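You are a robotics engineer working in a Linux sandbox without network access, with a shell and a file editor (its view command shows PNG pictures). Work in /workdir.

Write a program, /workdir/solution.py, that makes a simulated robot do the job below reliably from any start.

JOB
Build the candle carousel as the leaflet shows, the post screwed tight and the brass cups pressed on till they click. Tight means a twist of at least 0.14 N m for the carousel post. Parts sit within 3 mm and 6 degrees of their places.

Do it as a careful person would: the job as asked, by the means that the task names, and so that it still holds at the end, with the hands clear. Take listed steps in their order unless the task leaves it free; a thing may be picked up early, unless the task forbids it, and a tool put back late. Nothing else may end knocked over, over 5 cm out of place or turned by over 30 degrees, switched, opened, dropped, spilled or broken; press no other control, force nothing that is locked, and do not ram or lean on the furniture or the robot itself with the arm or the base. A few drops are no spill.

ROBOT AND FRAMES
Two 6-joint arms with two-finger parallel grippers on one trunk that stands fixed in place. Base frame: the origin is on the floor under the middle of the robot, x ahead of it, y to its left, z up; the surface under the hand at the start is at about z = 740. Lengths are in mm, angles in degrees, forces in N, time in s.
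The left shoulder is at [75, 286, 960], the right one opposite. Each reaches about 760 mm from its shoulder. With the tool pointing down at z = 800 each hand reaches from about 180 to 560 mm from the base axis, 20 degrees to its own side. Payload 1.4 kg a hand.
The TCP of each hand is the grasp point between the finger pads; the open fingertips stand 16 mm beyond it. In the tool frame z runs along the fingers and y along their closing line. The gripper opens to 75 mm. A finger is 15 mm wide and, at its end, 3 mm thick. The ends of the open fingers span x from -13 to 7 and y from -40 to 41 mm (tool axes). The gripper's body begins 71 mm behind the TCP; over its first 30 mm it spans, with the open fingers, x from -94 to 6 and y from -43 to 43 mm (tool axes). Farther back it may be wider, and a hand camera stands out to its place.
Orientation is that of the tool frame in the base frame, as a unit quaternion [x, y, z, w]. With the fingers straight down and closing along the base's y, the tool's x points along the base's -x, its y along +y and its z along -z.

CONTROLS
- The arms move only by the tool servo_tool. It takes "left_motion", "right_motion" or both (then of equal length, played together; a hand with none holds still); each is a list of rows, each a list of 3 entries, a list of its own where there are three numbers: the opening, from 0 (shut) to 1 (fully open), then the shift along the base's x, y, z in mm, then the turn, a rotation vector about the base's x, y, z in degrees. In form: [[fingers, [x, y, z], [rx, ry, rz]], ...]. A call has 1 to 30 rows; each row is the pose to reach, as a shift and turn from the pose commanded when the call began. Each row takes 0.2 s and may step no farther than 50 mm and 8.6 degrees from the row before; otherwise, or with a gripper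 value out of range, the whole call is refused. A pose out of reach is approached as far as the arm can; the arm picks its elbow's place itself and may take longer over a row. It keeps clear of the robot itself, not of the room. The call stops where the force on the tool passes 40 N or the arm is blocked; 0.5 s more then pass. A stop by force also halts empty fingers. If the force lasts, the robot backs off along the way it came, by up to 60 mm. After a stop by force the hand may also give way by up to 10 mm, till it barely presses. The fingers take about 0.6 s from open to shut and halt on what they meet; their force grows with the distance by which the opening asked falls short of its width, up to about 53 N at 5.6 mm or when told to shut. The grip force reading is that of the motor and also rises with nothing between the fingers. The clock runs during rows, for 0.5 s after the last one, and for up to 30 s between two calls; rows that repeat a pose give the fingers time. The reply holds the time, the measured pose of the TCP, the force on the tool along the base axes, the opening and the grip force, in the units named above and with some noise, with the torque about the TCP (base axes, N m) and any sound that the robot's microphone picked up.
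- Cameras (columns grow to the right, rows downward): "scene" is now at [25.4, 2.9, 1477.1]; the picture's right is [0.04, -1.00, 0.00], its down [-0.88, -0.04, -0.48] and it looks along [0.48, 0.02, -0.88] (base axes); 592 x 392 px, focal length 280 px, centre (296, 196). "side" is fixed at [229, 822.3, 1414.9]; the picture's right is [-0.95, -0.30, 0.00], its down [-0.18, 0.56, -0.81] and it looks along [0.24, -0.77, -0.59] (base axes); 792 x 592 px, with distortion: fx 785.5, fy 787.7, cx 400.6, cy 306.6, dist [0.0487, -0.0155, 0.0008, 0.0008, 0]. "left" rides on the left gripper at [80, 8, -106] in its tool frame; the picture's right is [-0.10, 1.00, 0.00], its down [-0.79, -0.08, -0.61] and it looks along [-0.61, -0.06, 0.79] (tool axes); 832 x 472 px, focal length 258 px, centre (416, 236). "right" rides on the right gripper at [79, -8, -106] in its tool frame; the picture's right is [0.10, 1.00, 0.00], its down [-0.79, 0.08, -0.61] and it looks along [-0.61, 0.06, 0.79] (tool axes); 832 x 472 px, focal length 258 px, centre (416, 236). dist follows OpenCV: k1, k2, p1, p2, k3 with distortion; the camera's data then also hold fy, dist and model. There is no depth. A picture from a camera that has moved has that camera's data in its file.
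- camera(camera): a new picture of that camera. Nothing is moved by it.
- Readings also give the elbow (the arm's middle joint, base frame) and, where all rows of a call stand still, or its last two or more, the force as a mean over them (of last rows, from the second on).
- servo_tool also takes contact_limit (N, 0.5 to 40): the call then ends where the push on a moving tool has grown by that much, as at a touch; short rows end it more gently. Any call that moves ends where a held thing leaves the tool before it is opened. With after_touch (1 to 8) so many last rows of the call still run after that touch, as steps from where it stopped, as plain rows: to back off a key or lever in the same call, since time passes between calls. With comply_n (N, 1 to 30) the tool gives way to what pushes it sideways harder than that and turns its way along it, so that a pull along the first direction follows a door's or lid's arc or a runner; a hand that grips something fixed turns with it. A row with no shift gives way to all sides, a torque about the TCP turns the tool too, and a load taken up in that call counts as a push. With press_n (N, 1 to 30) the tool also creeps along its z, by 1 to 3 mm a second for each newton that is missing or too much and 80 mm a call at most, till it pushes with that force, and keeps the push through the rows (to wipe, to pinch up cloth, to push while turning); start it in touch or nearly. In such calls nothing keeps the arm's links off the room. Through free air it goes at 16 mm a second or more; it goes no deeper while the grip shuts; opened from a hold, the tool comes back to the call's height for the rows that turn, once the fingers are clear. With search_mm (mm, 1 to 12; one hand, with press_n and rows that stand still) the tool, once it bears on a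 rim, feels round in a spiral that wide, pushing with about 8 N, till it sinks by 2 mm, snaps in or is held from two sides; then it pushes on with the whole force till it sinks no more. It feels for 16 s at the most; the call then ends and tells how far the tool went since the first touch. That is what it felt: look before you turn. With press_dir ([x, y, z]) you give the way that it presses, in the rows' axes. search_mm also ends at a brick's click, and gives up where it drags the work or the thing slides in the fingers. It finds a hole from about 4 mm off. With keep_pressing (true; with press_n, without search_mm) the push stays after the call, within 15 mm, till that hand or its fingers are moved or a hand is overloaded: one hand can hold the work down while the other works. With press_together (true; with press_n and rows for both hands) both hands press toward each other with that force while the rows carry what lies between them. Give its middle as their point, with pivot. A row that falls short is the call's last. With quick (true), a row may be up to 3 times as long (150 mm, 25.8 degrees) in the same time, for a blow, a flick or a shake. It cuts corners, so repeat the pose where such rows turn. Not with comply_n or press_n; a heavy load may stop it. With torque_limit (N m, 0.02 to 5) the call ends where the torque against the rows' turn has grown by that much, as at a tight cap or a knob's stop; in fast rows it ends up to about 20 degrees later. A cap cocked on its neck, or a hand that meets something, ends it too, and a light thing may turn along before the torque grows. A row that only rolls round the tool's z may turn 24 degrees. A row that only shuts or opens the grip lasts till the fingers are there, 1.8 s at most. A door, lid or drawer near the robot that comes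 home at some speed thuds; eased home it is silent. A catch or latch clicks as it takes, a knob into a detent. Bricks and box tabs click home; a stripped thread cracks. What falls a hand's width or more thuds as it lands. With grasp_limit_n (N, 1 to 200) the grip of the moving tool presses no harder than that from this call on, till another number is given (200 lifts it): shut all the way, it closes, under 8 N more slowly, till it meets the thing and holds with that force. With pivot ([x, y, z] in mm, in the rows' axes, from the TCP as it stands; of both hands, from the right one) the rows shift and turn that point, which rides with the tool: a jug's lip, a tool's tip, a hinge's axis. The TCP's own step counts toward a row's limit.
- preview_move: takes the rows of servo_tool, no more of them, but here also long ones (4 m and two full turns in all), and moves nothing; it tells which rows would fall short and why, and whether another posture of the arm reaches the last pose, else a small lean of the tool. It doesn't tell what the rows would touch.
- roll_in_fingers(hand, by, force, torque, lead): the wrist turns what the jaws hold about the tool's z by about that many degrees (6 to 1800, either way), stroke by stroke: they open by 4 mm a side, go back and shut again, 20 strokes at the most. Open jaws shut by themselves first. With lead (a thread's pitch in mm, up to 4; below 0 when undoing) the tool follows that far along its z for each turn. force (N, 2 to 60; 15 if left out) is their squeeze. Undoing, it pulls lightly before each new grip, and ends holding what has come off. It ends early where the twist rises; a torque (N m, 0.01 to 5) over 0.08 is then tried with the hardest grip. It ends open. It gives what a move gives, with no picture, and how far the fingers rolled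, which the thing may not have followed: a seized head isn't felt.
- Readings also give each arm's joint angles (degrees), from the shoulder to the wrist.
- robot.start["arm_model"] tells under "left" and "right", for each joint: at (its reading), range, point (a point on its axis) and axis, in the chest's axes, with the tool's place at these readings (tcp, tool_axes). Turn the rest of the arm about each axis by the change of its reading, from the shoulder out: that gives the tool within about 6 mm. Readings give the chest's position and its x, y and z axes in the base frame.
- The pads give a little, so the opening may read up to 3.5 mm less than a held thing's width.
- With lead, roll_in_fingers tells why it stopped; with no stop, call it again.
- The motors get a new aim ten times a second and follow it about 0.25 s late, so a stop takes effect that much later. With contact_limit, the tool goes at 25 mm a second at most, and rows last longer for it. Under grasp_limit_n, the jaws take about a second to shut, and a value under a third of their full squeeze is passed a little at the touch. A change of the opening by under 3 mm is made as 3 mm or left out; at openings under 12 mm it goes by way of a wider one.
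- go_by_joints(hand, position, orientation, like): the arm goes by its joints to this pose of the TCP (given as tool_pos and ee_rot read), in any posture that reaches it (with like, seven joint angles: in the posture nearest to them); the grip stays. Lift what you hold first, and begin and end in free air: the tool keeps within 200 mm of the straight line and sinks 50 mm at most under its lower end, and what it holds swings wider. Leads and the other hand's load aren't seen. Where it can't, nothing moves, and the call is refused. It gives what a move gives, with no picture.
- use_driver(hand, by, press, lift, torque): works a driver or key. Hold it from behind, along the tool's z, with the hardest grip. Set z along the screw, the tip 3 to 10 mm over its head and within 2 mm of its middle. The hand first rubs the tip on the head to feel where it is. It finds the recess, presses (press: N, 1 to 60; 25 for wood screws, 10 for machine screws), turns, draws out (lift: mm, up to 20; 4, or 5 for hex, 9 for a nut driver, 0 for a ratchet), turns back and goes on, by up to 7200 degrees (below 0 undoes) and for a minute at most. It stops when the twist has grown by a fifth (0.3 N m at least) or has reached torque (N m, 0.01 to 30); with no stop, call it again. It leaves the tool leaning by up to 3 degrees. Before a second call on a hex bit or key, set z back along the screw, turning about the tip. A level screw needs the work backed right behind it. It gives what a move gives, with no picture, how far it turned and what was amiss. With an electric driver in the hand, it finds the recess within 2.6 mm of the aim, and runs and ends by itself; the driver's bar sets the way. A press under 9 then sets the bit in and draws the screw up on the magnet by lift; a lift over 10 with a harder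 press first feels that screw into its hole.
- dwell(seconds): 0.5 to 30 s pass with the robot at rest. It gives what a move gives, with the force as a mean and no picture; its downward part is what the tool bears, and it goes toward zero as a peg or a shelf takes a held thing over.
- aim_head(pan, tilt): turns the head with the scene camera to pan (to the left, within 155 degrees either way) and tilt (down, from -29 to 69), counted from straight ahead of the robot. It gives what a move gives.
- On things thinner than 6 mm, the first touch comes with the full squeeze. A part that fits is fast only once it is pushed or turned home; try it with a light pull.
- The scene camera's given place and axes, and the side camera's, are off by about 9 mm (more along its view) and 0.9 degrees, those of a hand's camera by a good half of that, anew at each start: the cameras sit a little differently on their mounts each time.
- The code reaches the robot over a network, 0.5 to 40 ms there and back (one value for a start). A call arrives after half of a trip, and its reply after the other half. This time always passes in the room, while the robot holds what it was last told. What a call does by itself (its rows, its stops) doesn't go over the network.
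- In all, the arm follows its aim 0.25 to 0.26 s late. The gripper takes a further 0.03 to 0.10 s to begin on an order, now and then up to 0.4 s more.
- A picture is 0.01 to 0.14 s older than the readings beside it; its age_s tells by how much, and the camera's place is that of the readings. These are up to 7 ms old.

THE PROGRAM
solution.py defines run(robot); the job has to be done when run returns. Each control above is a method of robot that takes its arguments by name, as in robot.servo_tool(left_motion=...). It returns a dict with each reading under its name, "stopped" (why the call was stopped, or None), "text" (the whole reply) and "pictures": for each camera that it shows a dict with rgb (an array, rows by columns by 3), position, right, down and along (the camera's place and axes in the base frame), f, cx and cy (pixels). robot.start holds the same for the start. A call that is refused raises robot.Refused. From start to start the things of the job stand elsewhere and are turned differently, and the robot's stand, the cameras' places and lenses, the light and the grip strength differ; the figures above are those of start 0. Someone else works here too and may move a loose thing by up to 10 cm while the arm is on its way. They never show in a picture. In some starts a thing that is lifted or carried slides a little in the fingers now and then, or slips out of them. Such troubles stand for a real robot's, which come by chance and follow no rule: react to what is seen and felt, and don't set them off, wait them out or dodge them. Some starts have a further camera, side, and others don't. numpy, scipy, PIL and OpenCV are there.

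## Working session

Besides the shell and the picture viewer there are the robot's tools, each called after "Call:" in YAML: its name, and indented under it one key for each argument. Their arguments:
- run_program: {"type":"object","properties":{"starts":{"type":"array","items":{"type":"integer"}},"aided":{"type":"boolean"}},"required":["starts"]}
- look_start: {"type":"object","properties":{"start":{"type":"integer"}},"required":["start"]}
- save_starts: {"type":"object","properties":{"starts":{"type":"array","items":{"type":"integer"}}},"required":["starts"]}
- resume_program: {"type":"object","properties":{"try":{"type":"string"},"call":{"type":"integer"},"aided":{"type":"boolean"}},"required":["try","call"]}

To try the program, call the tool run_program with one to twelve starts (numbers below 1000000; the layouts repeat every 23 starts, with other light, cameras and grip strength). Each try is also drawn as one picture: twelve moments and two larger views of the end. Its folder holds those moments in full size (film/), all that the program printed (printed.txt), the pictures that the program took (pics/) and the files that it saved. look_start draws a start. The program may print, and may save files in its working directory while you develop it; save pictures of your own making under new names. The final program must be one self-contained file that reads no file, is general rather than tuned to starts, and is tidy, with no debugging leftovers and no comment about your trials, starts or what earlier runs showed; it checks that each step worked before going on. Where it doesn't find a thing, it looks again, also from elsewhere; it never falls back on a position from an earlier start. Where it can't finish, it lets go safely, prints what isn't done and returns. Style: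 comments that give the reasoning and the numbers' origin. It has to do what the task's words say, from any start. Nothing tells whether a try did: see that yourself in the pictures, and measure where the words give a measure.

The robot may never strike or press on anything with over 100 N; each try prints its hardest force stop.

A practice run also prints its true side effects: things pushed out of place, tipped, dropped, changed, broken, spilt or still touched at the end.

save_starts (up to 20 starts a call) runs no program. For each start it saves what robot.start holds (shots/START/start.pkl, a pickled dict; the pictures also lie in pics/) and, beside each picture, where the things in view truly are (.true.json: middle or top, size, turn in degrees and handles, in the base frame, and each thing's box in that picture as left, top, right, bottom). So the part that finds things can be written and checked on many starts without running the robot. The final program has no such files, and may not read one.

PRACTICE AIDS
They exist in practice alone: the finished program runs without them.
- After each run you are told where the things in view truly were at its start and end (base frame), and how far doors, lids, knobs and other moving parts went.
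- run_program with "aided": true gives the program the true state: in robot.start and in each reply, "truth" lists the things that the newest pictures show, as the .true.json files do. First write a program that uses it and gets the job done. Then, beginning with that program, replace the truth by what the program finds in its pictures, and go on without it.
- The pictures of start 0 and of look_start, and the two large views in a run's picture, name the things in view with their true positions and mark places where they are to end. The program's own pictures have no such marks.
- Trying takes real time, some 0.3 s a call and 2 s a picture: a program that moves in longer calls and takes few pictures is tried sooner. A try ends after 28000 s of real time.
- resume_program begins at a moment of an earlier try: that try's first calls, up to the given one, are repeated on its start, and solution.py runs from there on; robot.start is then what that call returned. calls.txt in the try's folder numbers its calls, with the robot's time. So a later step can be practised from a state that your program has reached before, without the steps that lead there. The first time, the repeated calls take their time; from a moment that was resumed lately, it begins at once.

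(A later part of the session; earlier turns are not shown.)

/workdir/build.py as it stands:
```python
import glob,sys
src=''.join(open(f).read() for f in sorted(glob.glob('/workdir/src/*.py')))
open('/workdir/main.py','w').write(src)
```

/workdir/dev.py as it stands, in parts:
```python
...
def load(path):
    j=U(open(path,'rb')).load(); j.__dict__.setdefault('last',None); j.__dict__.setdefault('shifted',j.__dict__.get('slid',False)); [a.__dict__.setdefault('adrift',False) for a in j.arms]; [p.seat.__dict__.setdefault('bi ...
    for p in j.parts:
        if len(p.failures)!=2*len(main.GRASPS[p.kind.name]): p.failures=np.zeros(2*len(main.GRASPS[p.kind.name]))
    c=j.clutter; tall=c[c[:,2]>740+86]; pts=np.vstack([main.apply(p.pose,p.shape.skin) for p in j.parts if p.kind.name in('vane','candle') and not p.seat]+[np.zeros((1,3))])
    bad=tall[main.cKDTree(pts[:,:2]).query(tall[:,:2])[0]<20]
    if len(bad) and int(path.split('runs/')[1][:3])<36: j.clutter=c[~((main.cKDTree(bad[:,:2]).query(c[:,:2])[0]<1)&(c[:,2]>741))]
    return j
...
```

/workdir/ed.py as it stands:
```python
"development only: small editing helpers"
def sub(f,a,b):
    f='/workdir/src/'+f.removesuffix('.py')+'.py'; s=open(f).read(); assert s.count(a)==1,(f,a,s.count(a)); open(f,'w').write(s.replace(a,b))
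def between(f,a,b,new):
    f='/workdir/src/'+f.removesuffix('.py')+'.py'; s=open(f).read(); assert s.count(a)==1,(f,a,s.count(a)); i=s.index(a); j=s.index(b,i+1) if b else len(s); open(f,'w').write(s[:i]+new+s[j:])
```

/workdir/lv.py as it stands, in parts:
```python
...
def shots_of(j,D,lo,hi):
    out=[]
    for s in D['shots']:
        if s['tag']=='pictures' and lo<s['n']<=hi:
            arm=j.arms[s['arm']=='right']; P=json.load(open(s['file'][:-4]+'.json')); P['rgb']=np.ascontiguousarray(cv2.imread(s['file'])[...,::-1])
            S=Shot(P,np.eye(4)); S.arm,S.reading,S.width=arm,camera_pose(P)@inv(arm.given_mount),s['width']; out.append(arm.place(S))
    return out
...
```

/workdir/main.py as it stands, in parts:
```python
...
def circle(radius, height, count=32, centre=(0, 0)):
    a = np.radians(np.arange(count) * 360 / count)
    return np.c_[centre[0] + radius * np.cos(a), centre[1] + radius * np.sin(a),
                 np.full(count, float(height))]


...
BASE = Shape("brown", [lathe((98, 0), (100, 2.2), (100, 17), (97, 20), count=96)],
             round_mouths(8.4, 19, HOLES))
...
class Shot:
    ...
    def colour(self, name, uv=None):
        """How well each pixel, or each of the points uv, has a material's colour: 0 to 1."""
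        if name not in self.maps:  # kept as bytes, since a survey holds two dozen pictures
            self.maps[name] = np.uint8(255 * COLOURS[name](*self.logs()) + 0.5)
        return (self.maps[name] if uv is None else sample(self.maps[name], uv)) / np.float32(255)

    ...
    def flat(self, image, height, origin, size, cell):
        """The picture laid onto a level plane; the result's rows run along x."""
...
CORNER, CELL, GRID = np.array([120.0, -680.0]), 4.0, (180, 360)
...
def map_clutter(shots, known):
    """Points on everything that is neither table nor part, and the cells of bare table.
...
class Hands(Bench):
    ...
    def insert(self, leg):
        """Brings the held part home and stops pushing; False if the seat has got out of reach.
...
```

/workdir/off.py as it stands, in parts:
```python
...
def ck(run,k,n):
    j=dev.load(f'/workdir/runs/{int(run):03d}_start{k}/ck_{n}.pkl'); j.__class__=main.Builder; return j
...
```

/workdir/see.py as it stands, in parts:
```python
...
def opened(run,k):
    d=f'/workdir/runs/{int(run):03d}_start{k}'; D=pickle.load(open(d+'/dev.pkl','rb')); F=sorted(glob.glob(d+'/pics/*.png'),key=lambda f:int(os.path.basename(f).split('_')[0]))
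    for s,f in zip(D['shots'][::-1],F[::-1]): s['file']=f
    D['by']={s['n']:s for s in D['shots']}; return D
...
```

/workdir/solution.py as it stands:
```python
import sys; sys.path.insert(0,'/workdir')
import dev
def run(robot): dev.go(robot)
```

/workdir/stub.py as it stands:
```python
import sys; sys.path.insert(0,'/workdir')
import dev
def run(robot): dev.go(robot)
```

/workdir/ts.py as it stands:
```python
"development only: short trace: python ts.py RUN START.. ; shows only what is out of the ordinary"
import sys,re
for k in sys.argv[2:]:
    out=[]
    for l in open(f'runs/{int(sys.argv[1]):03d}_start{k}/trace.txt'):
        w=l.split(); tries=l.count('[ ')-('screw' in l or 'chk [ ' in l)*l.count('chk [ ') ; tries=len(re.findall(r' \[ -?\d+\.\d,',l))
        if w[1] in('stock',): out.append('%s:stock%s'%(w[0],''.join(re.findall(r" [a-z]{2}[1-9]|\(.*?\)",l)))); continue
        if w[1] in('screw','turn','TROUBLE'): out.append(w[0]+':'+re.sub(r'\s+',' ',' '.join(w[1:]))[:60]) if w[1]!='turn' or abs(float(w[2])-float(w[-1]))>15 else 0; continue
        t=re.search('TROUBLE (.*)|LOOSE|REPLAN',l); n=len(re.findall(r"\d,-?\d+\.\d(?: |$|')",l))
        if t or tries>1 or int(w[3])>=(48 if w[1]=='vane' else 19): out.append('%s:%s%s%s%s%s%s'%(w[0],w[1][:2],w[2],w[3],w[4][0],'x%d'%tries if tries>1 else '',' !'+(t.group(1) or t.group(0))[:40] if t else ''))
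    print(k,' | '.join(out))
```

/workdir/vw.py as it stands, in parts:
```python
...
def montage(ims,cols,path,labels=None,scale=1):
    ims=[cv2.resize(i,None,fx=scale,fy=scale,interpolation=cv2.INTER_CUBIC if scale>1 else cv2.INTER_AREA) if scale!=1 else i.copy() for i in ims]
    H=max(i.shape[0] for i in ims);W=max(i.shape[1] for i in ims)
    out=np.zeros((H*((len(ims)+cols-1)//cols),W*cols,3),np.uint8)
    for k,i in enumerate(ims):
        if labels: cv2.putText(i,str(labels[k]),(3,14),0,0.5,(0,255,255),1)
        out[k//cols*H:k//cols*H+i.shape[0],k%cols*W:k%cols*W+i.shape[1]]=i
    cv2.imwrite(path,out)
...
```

```bash
cd /workdir && cat > sp.py <<'EOF'
"development only: pictures of a single-file run: python sp.py RUN START lo hi lists low shots; with n=.. shows them"
import glob,json,os,sys,numpy as np,cv2,vw
o=dict(a.split('=') for a in sys.argv[1:] if '=' in a); A=[a for a in sys.argv[1:] if '=' not in a]
num=lambda f:int(os.path.basename(f).split('_')[0])
F=sorted(glob.glob(f'runs/{int(A[0]):03d}_start{A[1]}/pics/*.json'),key=num)
if 'n' in o:
    sel=[f for f in F if str(num(f)) in o['n'].split(',')]
    vw.montage([cv2.imread(f[:-5]+'.png')[0:400,130:700] for f in sel],int(o.get('c',3)),'v/a.png',[os.path.basename(f) for f in sel],float(o.get('z',.9)))
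else:
    print(' '.join('%d%s:%d,%d,%d'%(num(f),os.path.basename(f).split('_')[1][0],*p) if p[2]<1005 else '.' for f in F if int(A[2])<=num(f)<=int(A[3]) for p in [json.load(open(f))['position']]))
EOF
python sp.py 50 71 1330 2000; python ts.py 45 48
```

```text
. . . . . . . 1345r:453,-460,877 1348r:446,-426,860 . . . . . . . . . . 1381l:560,374,848 1384l:573,377,818 1391l:564,384,812 1393l:455,236,846 1400l:424,416,906 1403l:429,402,845 . . . . . . . . . . . . . . 1442l:510,85,876 1445l:513,71,824 1454l:235,249,847 1461l:272,243,926 1464l:265,239,865 1474l:196,-335,837 1483r:495,-346,913 1485r:309,-374,952 1488r:318,-381,891 1495r:335,-271,855 1502r:205,-473,930 1505r:212,-450,865 1511r:469,-267,887 1518r:462,-438,904 1522r:476,-438,843 . . 1532r:363,-73,1002 . . . . . . . . . . . . . . . . . . . . . . . . . . . . . . . . . . . . . . . . . . . . . . 1643l:456,274,906 1646l:478,264,858 . . . . . . . . . . . . . . 1683l:394,374,878 1686l:424,346,840 . . . . . . . . . . . . . . . . . . . . . . . . . . . . . . . . . . . . . . . . . . . . . . . . . . . . . . . . . . . . . . . . . . . . . . . . . . . . . . . . . . . . . . . . . . . . . . . . . .
48 50:stock po1 tr4 cu4 ca4 hu1 va6 | 70:screw [ 0.7 -0.4 1.5] | 220:trr2=x6 !a tree does not go into its seat | 362:stock tr1 cu4 ca4 hu1 va6 | 448:cur4=x2 | 693:var3= !REPLAN | 770:var3= !REPLAN | 873:var4=x3 | 969:var9> !REPLAN | 1006:var4=x2 | 1063:val127> !REPLAN | 1070:val205> | 1173:var9= !REPLAN | 1177:var22> !no clear way for the right arm | 1216:stock va1 | 1241:var2= !REPLAN | 1338:stock
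```

```bash
cd /workdir && python sp.py 50 71 n=1381,1384,1391,1393,1400,1403,1643,1646,1686
```

```text
(no output)
```

View /workdir/v/a.png

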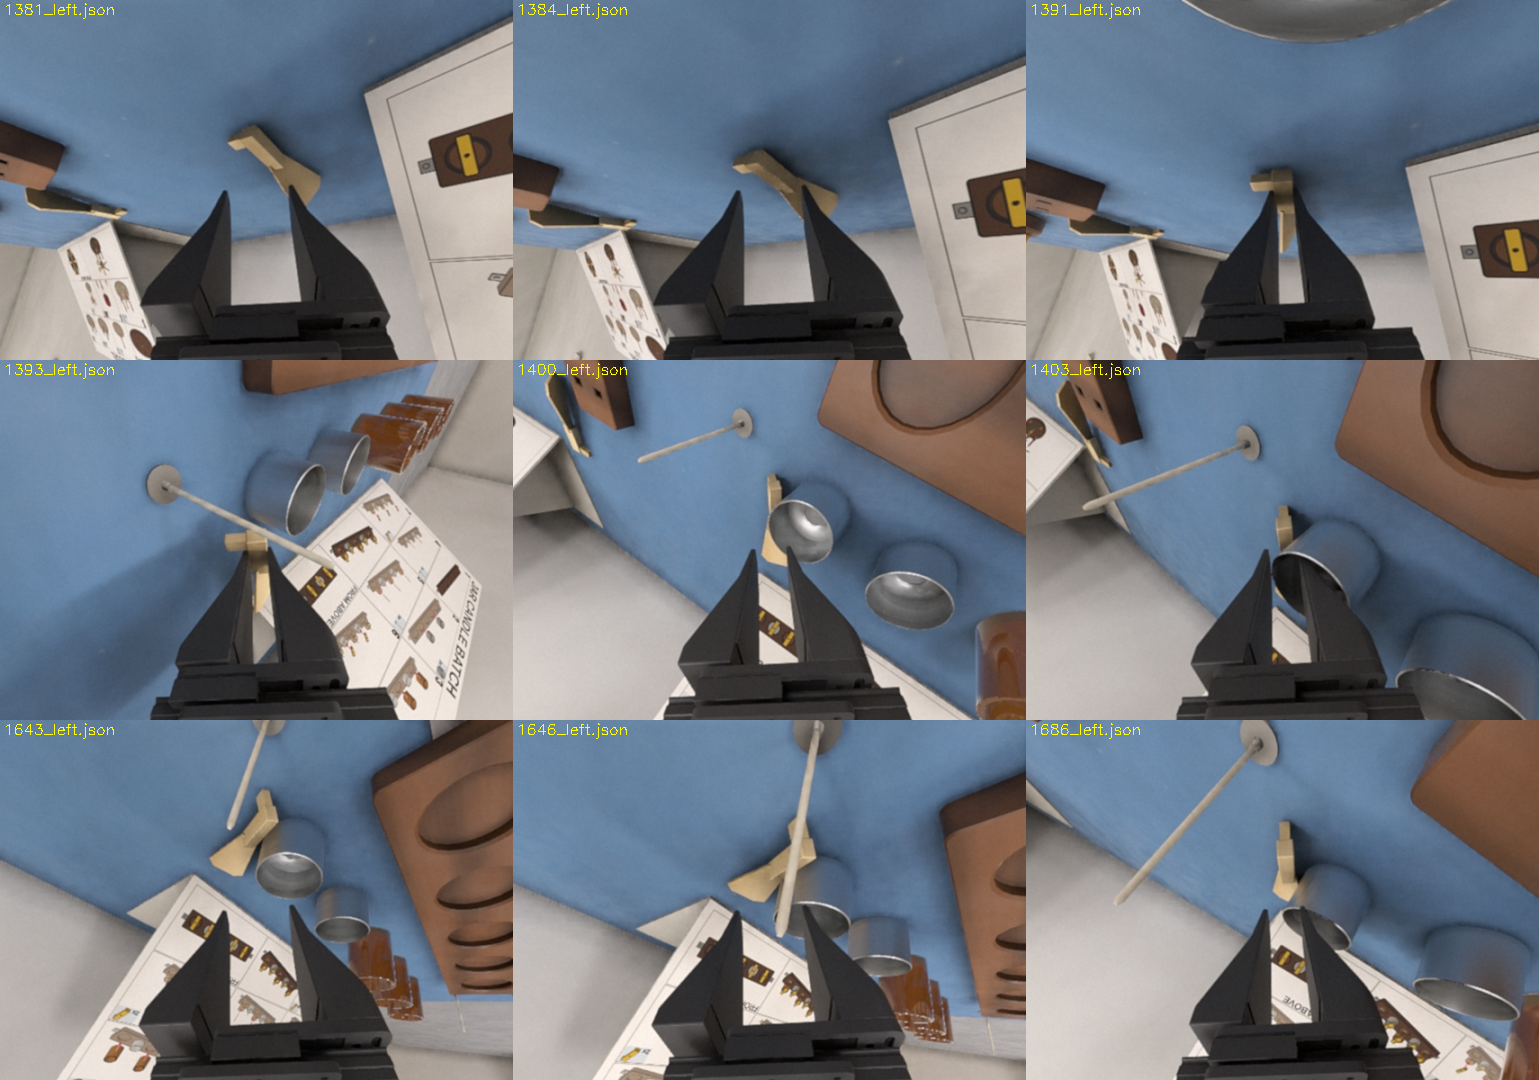

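```bash
cd /workdir && export OMP_NUM_THREADS=1 OPENBLAS_NUM_THREADS=1 && cat > cm.py <<'EOF'
"development only: clutter map beside a top view"
import sys
from lv import *
def topview(S,h=0,cell=1.5,x=(250,720),y=(200,680)):
    size=(int((x[1]-x[0])/cell),int((y[1]-y[0])/cell)); L=[]
    for s in S:
        m=s.flat(1-s.hidden,TABLE+h,(x[0],y[0]),size,cell)>.99; im=s.flat(s.raw*s.gain,TABLE+h,(x[0],y[0]),size,cell); im[~m]=np.nan; L.append(im)
    return np.uint8(np.clip(np.nan_to_num(np.nanmedian(L,0)),0,255))[::-1,::-1,::-1].copy()
def overlay(im,clutter,cell=1.5,x=(250,720),y=(200,680)):
    im=im.copy(); c=clutter[clutter[:,2].argsort()]
    for p in c:
        h=p[2]-740; cv2.circle(im,(int((y[1]-p[1])/cell),int((x[1]-p[0])/cell)),1,(0,255,0) if h<14 else (0,255,255) if h<34 else (0,128,255) if h<70 else (0,0,255),-1)
    return im
if __name__=='__main__':
    import warnings; warnings.simplefilter('ignore'); ims=[]; lab=[]
    for a in sys.argv[1:]:
        r,k=a.split(':'); D=see.opened(r,k); m=sorted(D['marks']); j=ck(r,k,m[0]); S=shots_of(j,D,0,m[0])
        t=topview(S); ims+=[t,overlay(t,j.clutter)]; lab+=[a,a]
    import vw; vw.montage(ims,4,'v/a.png',lab,1.2)
EOF
python cm.py 45:48 46:79 46:80 46:58 46:59 46:60
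```

```text
(no output)
```

View /workdir/v/a.png

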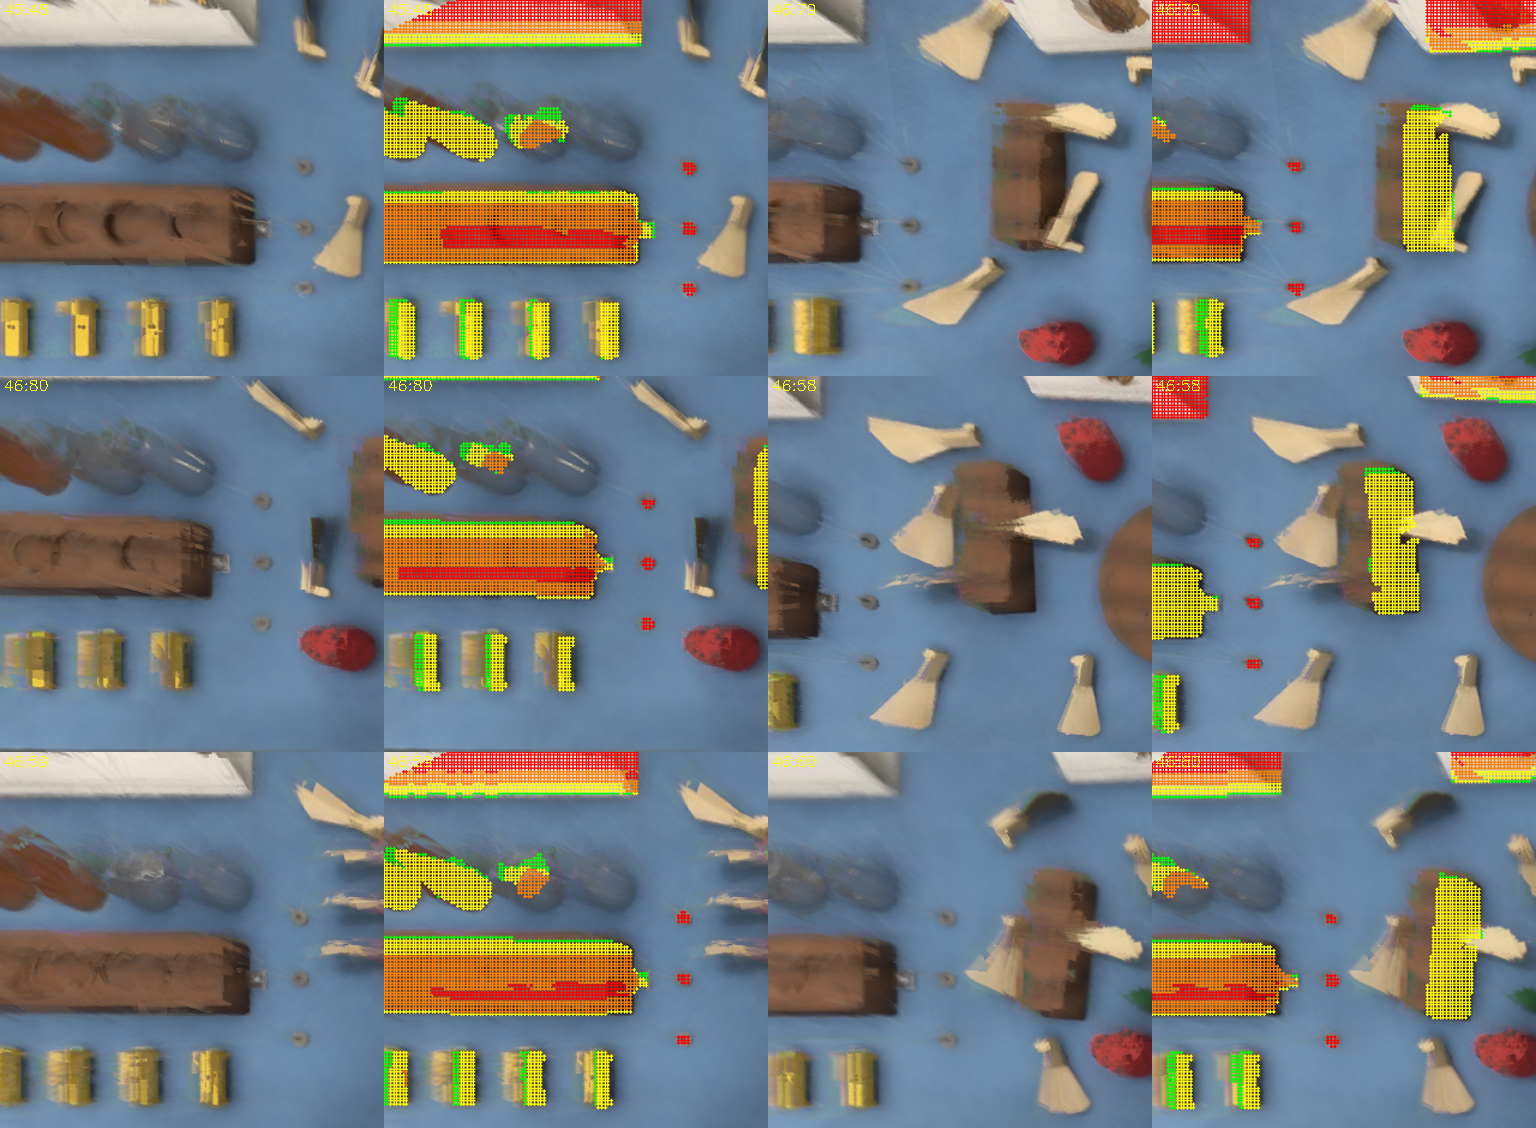

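```bash
cd /workdir && export OMP_NUM_THREADS=1 OPENBLAS_NUM_THREADS=1 && cat > cm2.py <<'EOF'
from cm import *
import warnings,vw; warnings.simplefilter('ignore'); ims=[]; lab=[]
X_,Y_=(440,680),(300,680)
for a in sys.argv[1:]:
    r,k=a.split(':'); D=see.opened(r,k); m=sorted(D['marks']); j=ck(r,k,m[0]); S=shots_of(j,D,0,m[0])
    for h in (28,36,44,52,60): ims.append(topview(S,h,1.5,X_,Y_)); lab.append(f'{a} {h}')
    for h in (28,36,44,52,60):
        size=(160,253); seen=sum(s.flat(1-s.hidden,TABLE+h,(X_[0],Y_[0]),size,1.5) for s in S)
        t=sum(s.flat((1-s.hidden)*s.colour('table'),TABLE+h,(X_[0],Y_[0]),size,1.5) for s in S)/(seen+.01)
        me=sum(s.flat((1-s.hidden)*s.colour('metal'),TABLE+h,(X_[0],Y_[0]),size,1.5) for s in S)/(seen+.01)
        ims.append(np.uint8(255*np.dstack([t,me,(t*seen<.3+.1*seen)]))[::-1,::-1].copy()); lab.append('%d'%seen[80,120])
vw.montage(ims,5,'v/a.png',lab,1.2)
EOF
python cm2.py 45:48 46:79 46:60
```

```text
(no output)
```

View /workdir/v/a.png

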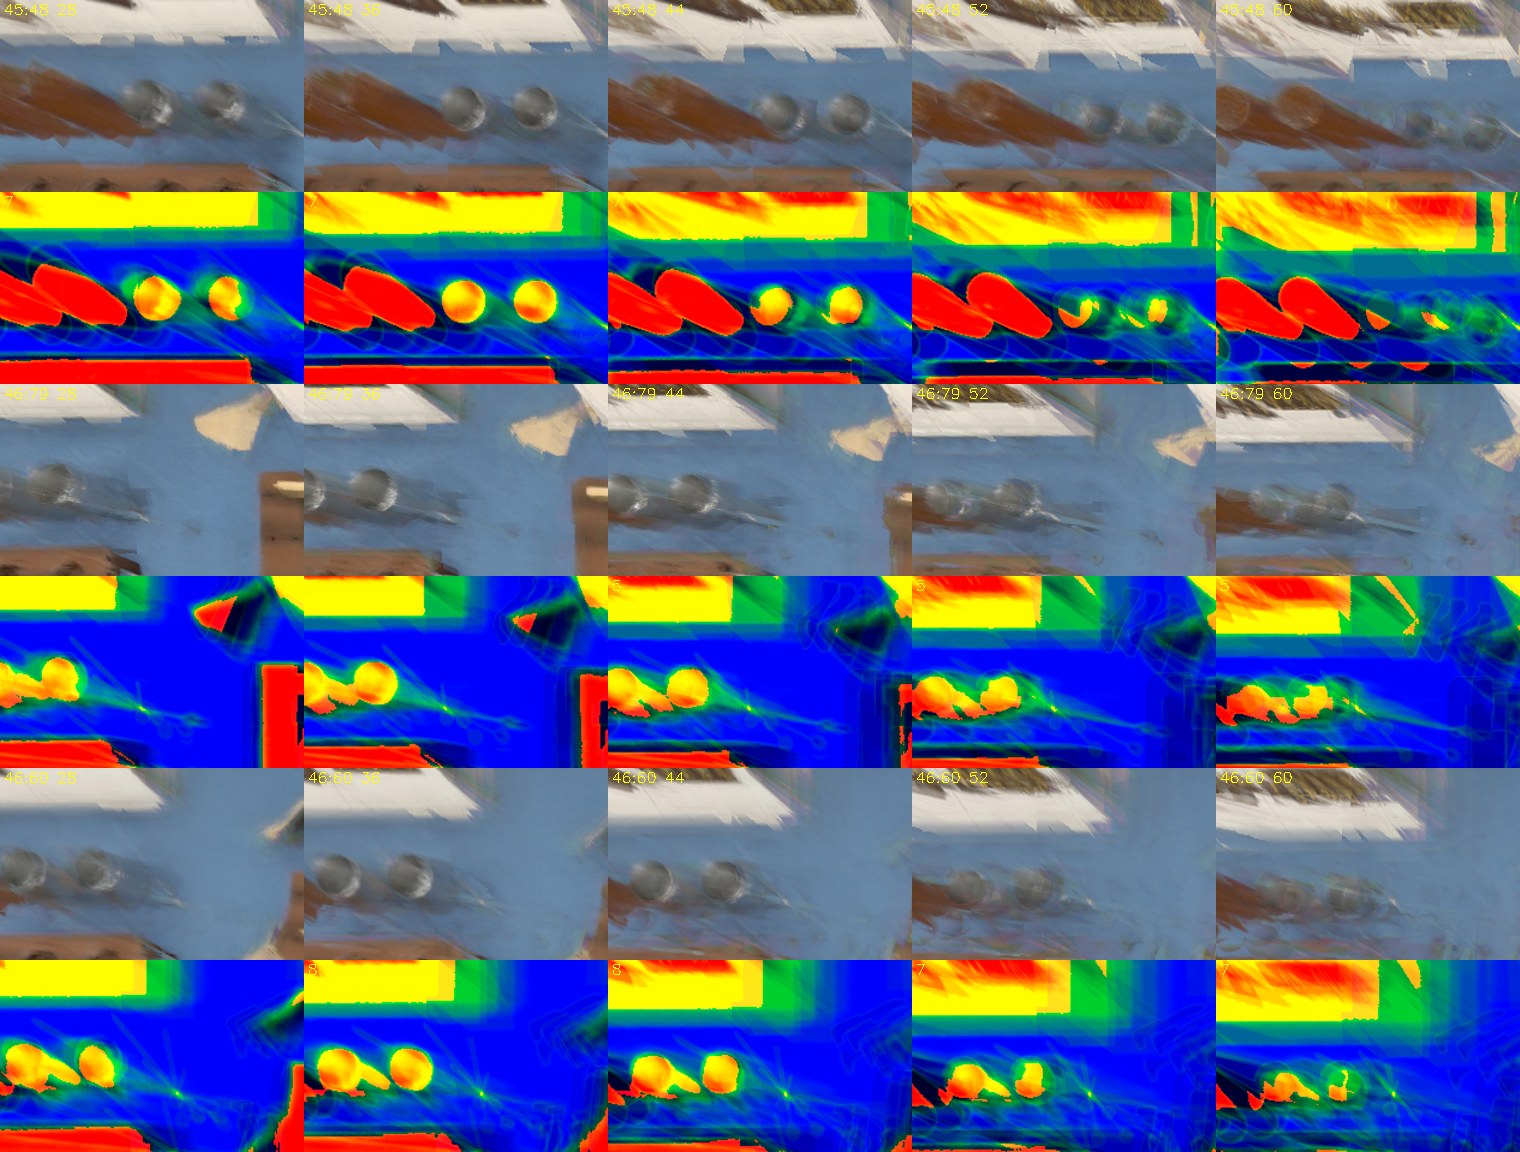

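```bash
cd /workdir && export OMP_NUM_THREADS=1 OPENBLAS_NUM_THREADS=1 && cat > /tmp/e.py <<'EOF'
import sys; sys.path.insert(0,'/workdir')
from ed import sub
sub('g_world','''    columns = heights[..., None] > np.arange(0, 240, CELL)
''','''    # A steel tin's wall mirrors the table, so only its grey mouth shows: 54 mm wide, 36 mm up.
    rim, disc = int(36 / CELL), np.hypot(*np.mgrid[-4:5, -4:5]) < 4.5
    tins = ndimage.binary_opening(solid[rim] & top & (metal[rim] > 0.25 * seen[rim] + 0.2), disc)
    blobs = ndimage.label(tins)[0]
    tins = ndimage.binary_dilation(tins & (np.bincount(blobs.ravel())[blobs] < 500), iterations=2)
    heights[tins] = np.maximum(heights[tins], 42)
    columns = heights[..., None] > np.arange(0, 240, CELL)
''')
sub('g_world','''top & ~solid[0]
''','''top & ~solid[0] & ~tins
''')
EOF
python /tmp/e.py; python build.py; ls -d runs/04[56]_*; cat > cm3.py <<'EOF'
from cm import *
import warnings,vw; warnings.simplefilter('ignore'); ims=[]; lab=[]
for d in sorted(glob.glob('runs/04[56]_*')):
    r,k=int(d[5:8]),d.split('start')[1]; D=see.opened(r,k); m=sorted(D['marks']); j=ck(r,k,m[0]); S=shots_of(j,D,0,m[0])
    c,b=map_clutter(S,[(BASE,j.base)]+[(p.shape,p.pose) for p in j.parts])
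    new=c[cKDTree(j.clutter).query(c)[0]>5]
    t=topview(S,36,4,(120,840),(-680,760)); ims.append(overlay(t,new,4,(120,840),(-680,760))); lab.append(f'{k} {len(new)}')
vw.montage(ims,4,'v/a.png',lab,1.05)
EOF
time python cm3.py
```

```text
runs/045_start46
runs/045_start47
runs/045_start48
runs/045_start49
runs/045_start50
runs/045_start51
runs/045_start52
runs/045_start53
runs/045_start54
runs/045_start55
runs/045_start56
runs/045_start57
runs/046_start58
runs/046_start59
runs/046_start60
runs/046_start63
runs/046_start65
runs/046_start66
runs/046_start67
runs/046_start68
runs/046_start79
runs/046_start80Traceback (most recent call last):
  File "/workdir/cm3.py", line 4, in <module>
    r,k=int(d[5:8]),d.split('start')[1]; D=see.opened(r,k); m=sorted(D['marks']); j=ck(r,k,m[0]); S=shots_of(j,D,0,m[0])
                                           ~~~~~~~~~~^^^^^
  File "/workdir/see.py", line 5, in opened
    d=f'/workdir/runs/{int(run):03d}_start{k}'; D=pickle.load(open(d+'/dev.pkl','rb')); F=sorted(glob.glob(d+'/pics/*.png'),key=lambda f:int(os.path.basename(f).split('_')[0]))
                                                              ~~~~^^^^^^^^^^^^^^^^^^^
FileNotFoundError: [Errno 2] No such file or directory: '/workdir/runs/045_start56/dev.pkl'

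real	0m43.799s
user	0m42.710s
sys	0m0.863s
```

View /workdir/v/a.png

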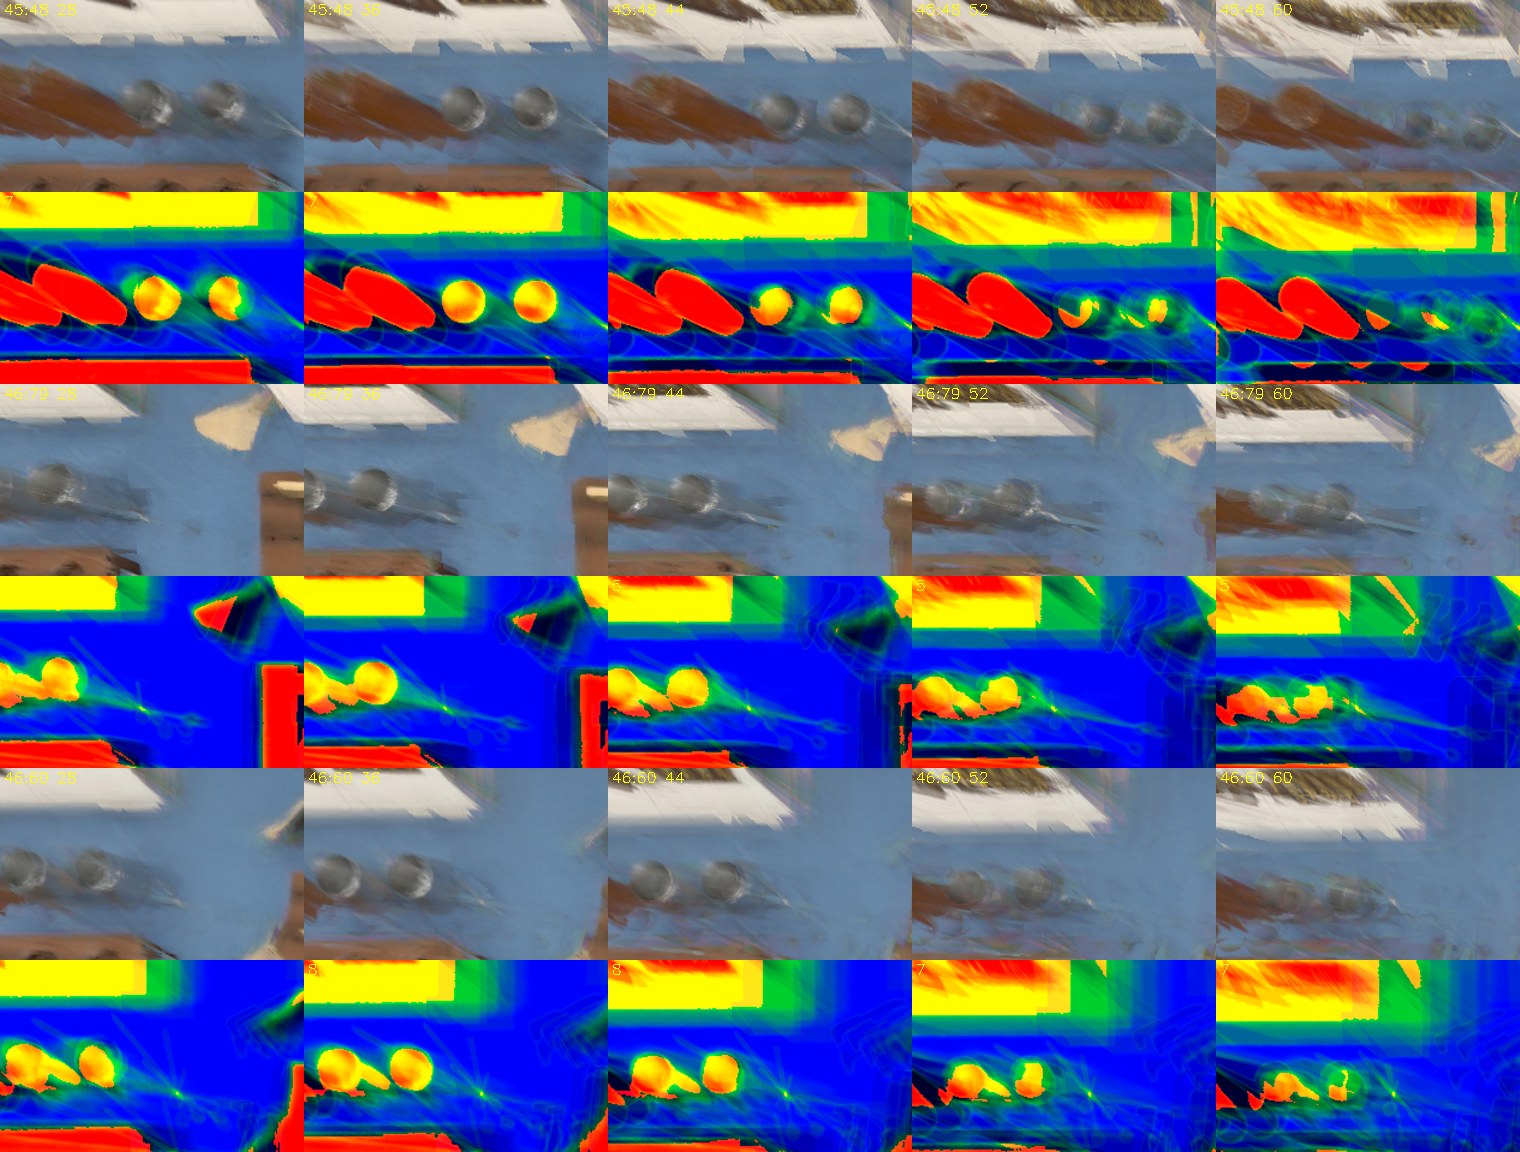

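```bash
cd /workdir && export OMP_NUM_THREADS=1 OPENBLAS_NUM_THREADS=1 && sed -i "s#for d in sorted(glob.glob('runs/04\[56\]_\*')):#for d in sorted(f[:-8] for f in glob.glob('runs/04[56]_*/dev.pkl')):#" cm3.py && time python cm3.py
```

```text
real	1m18.221s
user	1m16.715s
sys	0m1.398s
```

View /workdir/v/a.png

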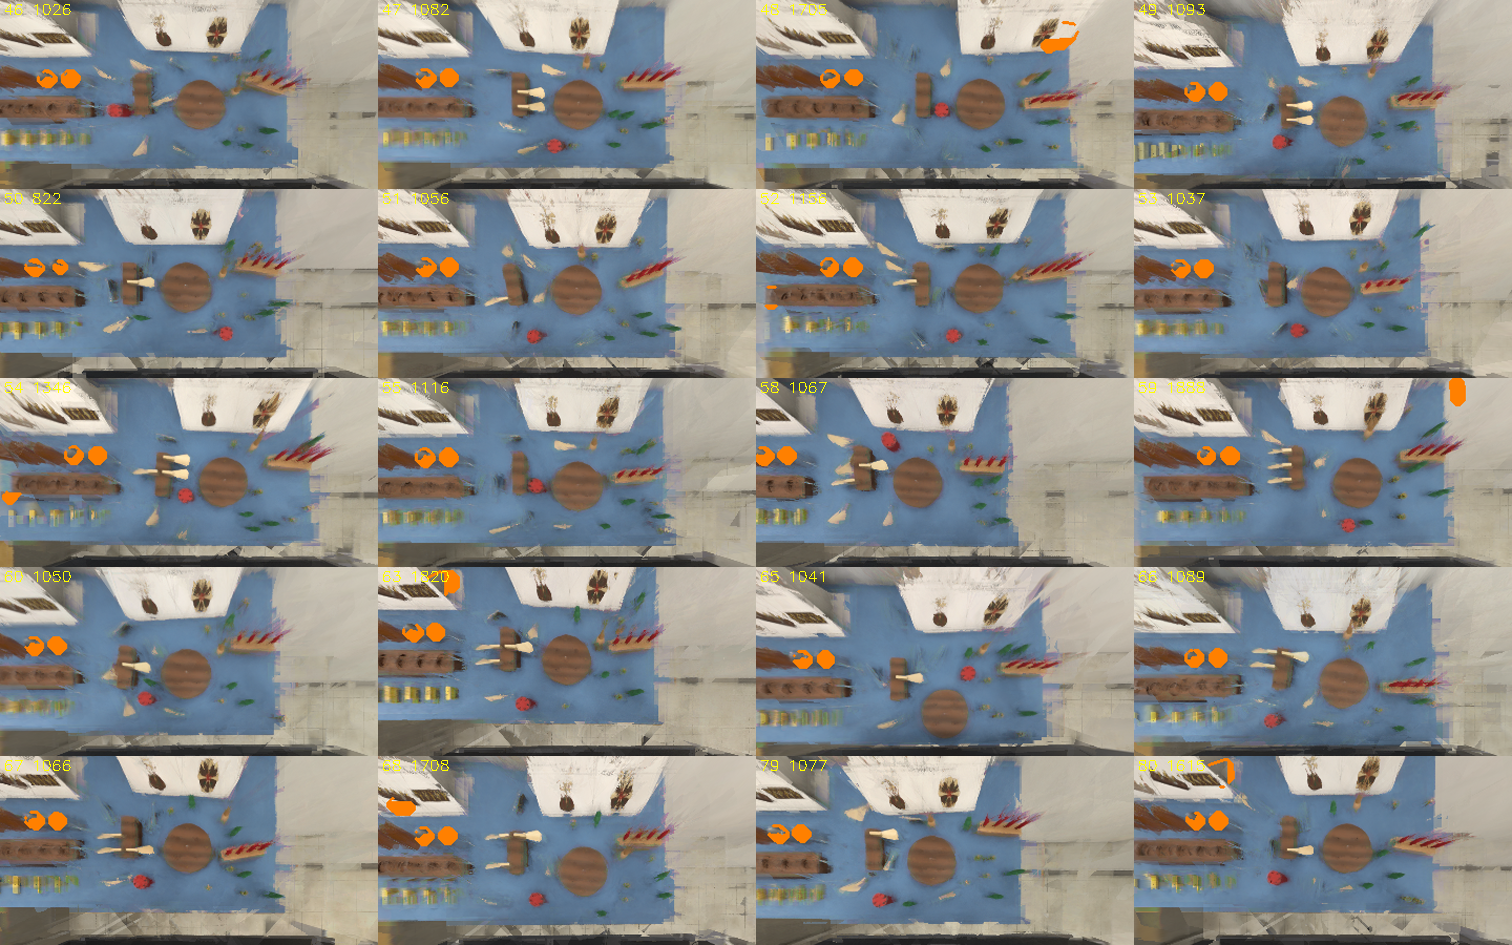

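```bash
cd /workdir && rm -f stop.txt && cp stub.py solution.py && cp -r src src_052 && awk 'length>100 {print FILENAME": "FNR": "$0}' src/*.py
```

```text
(no output)
```

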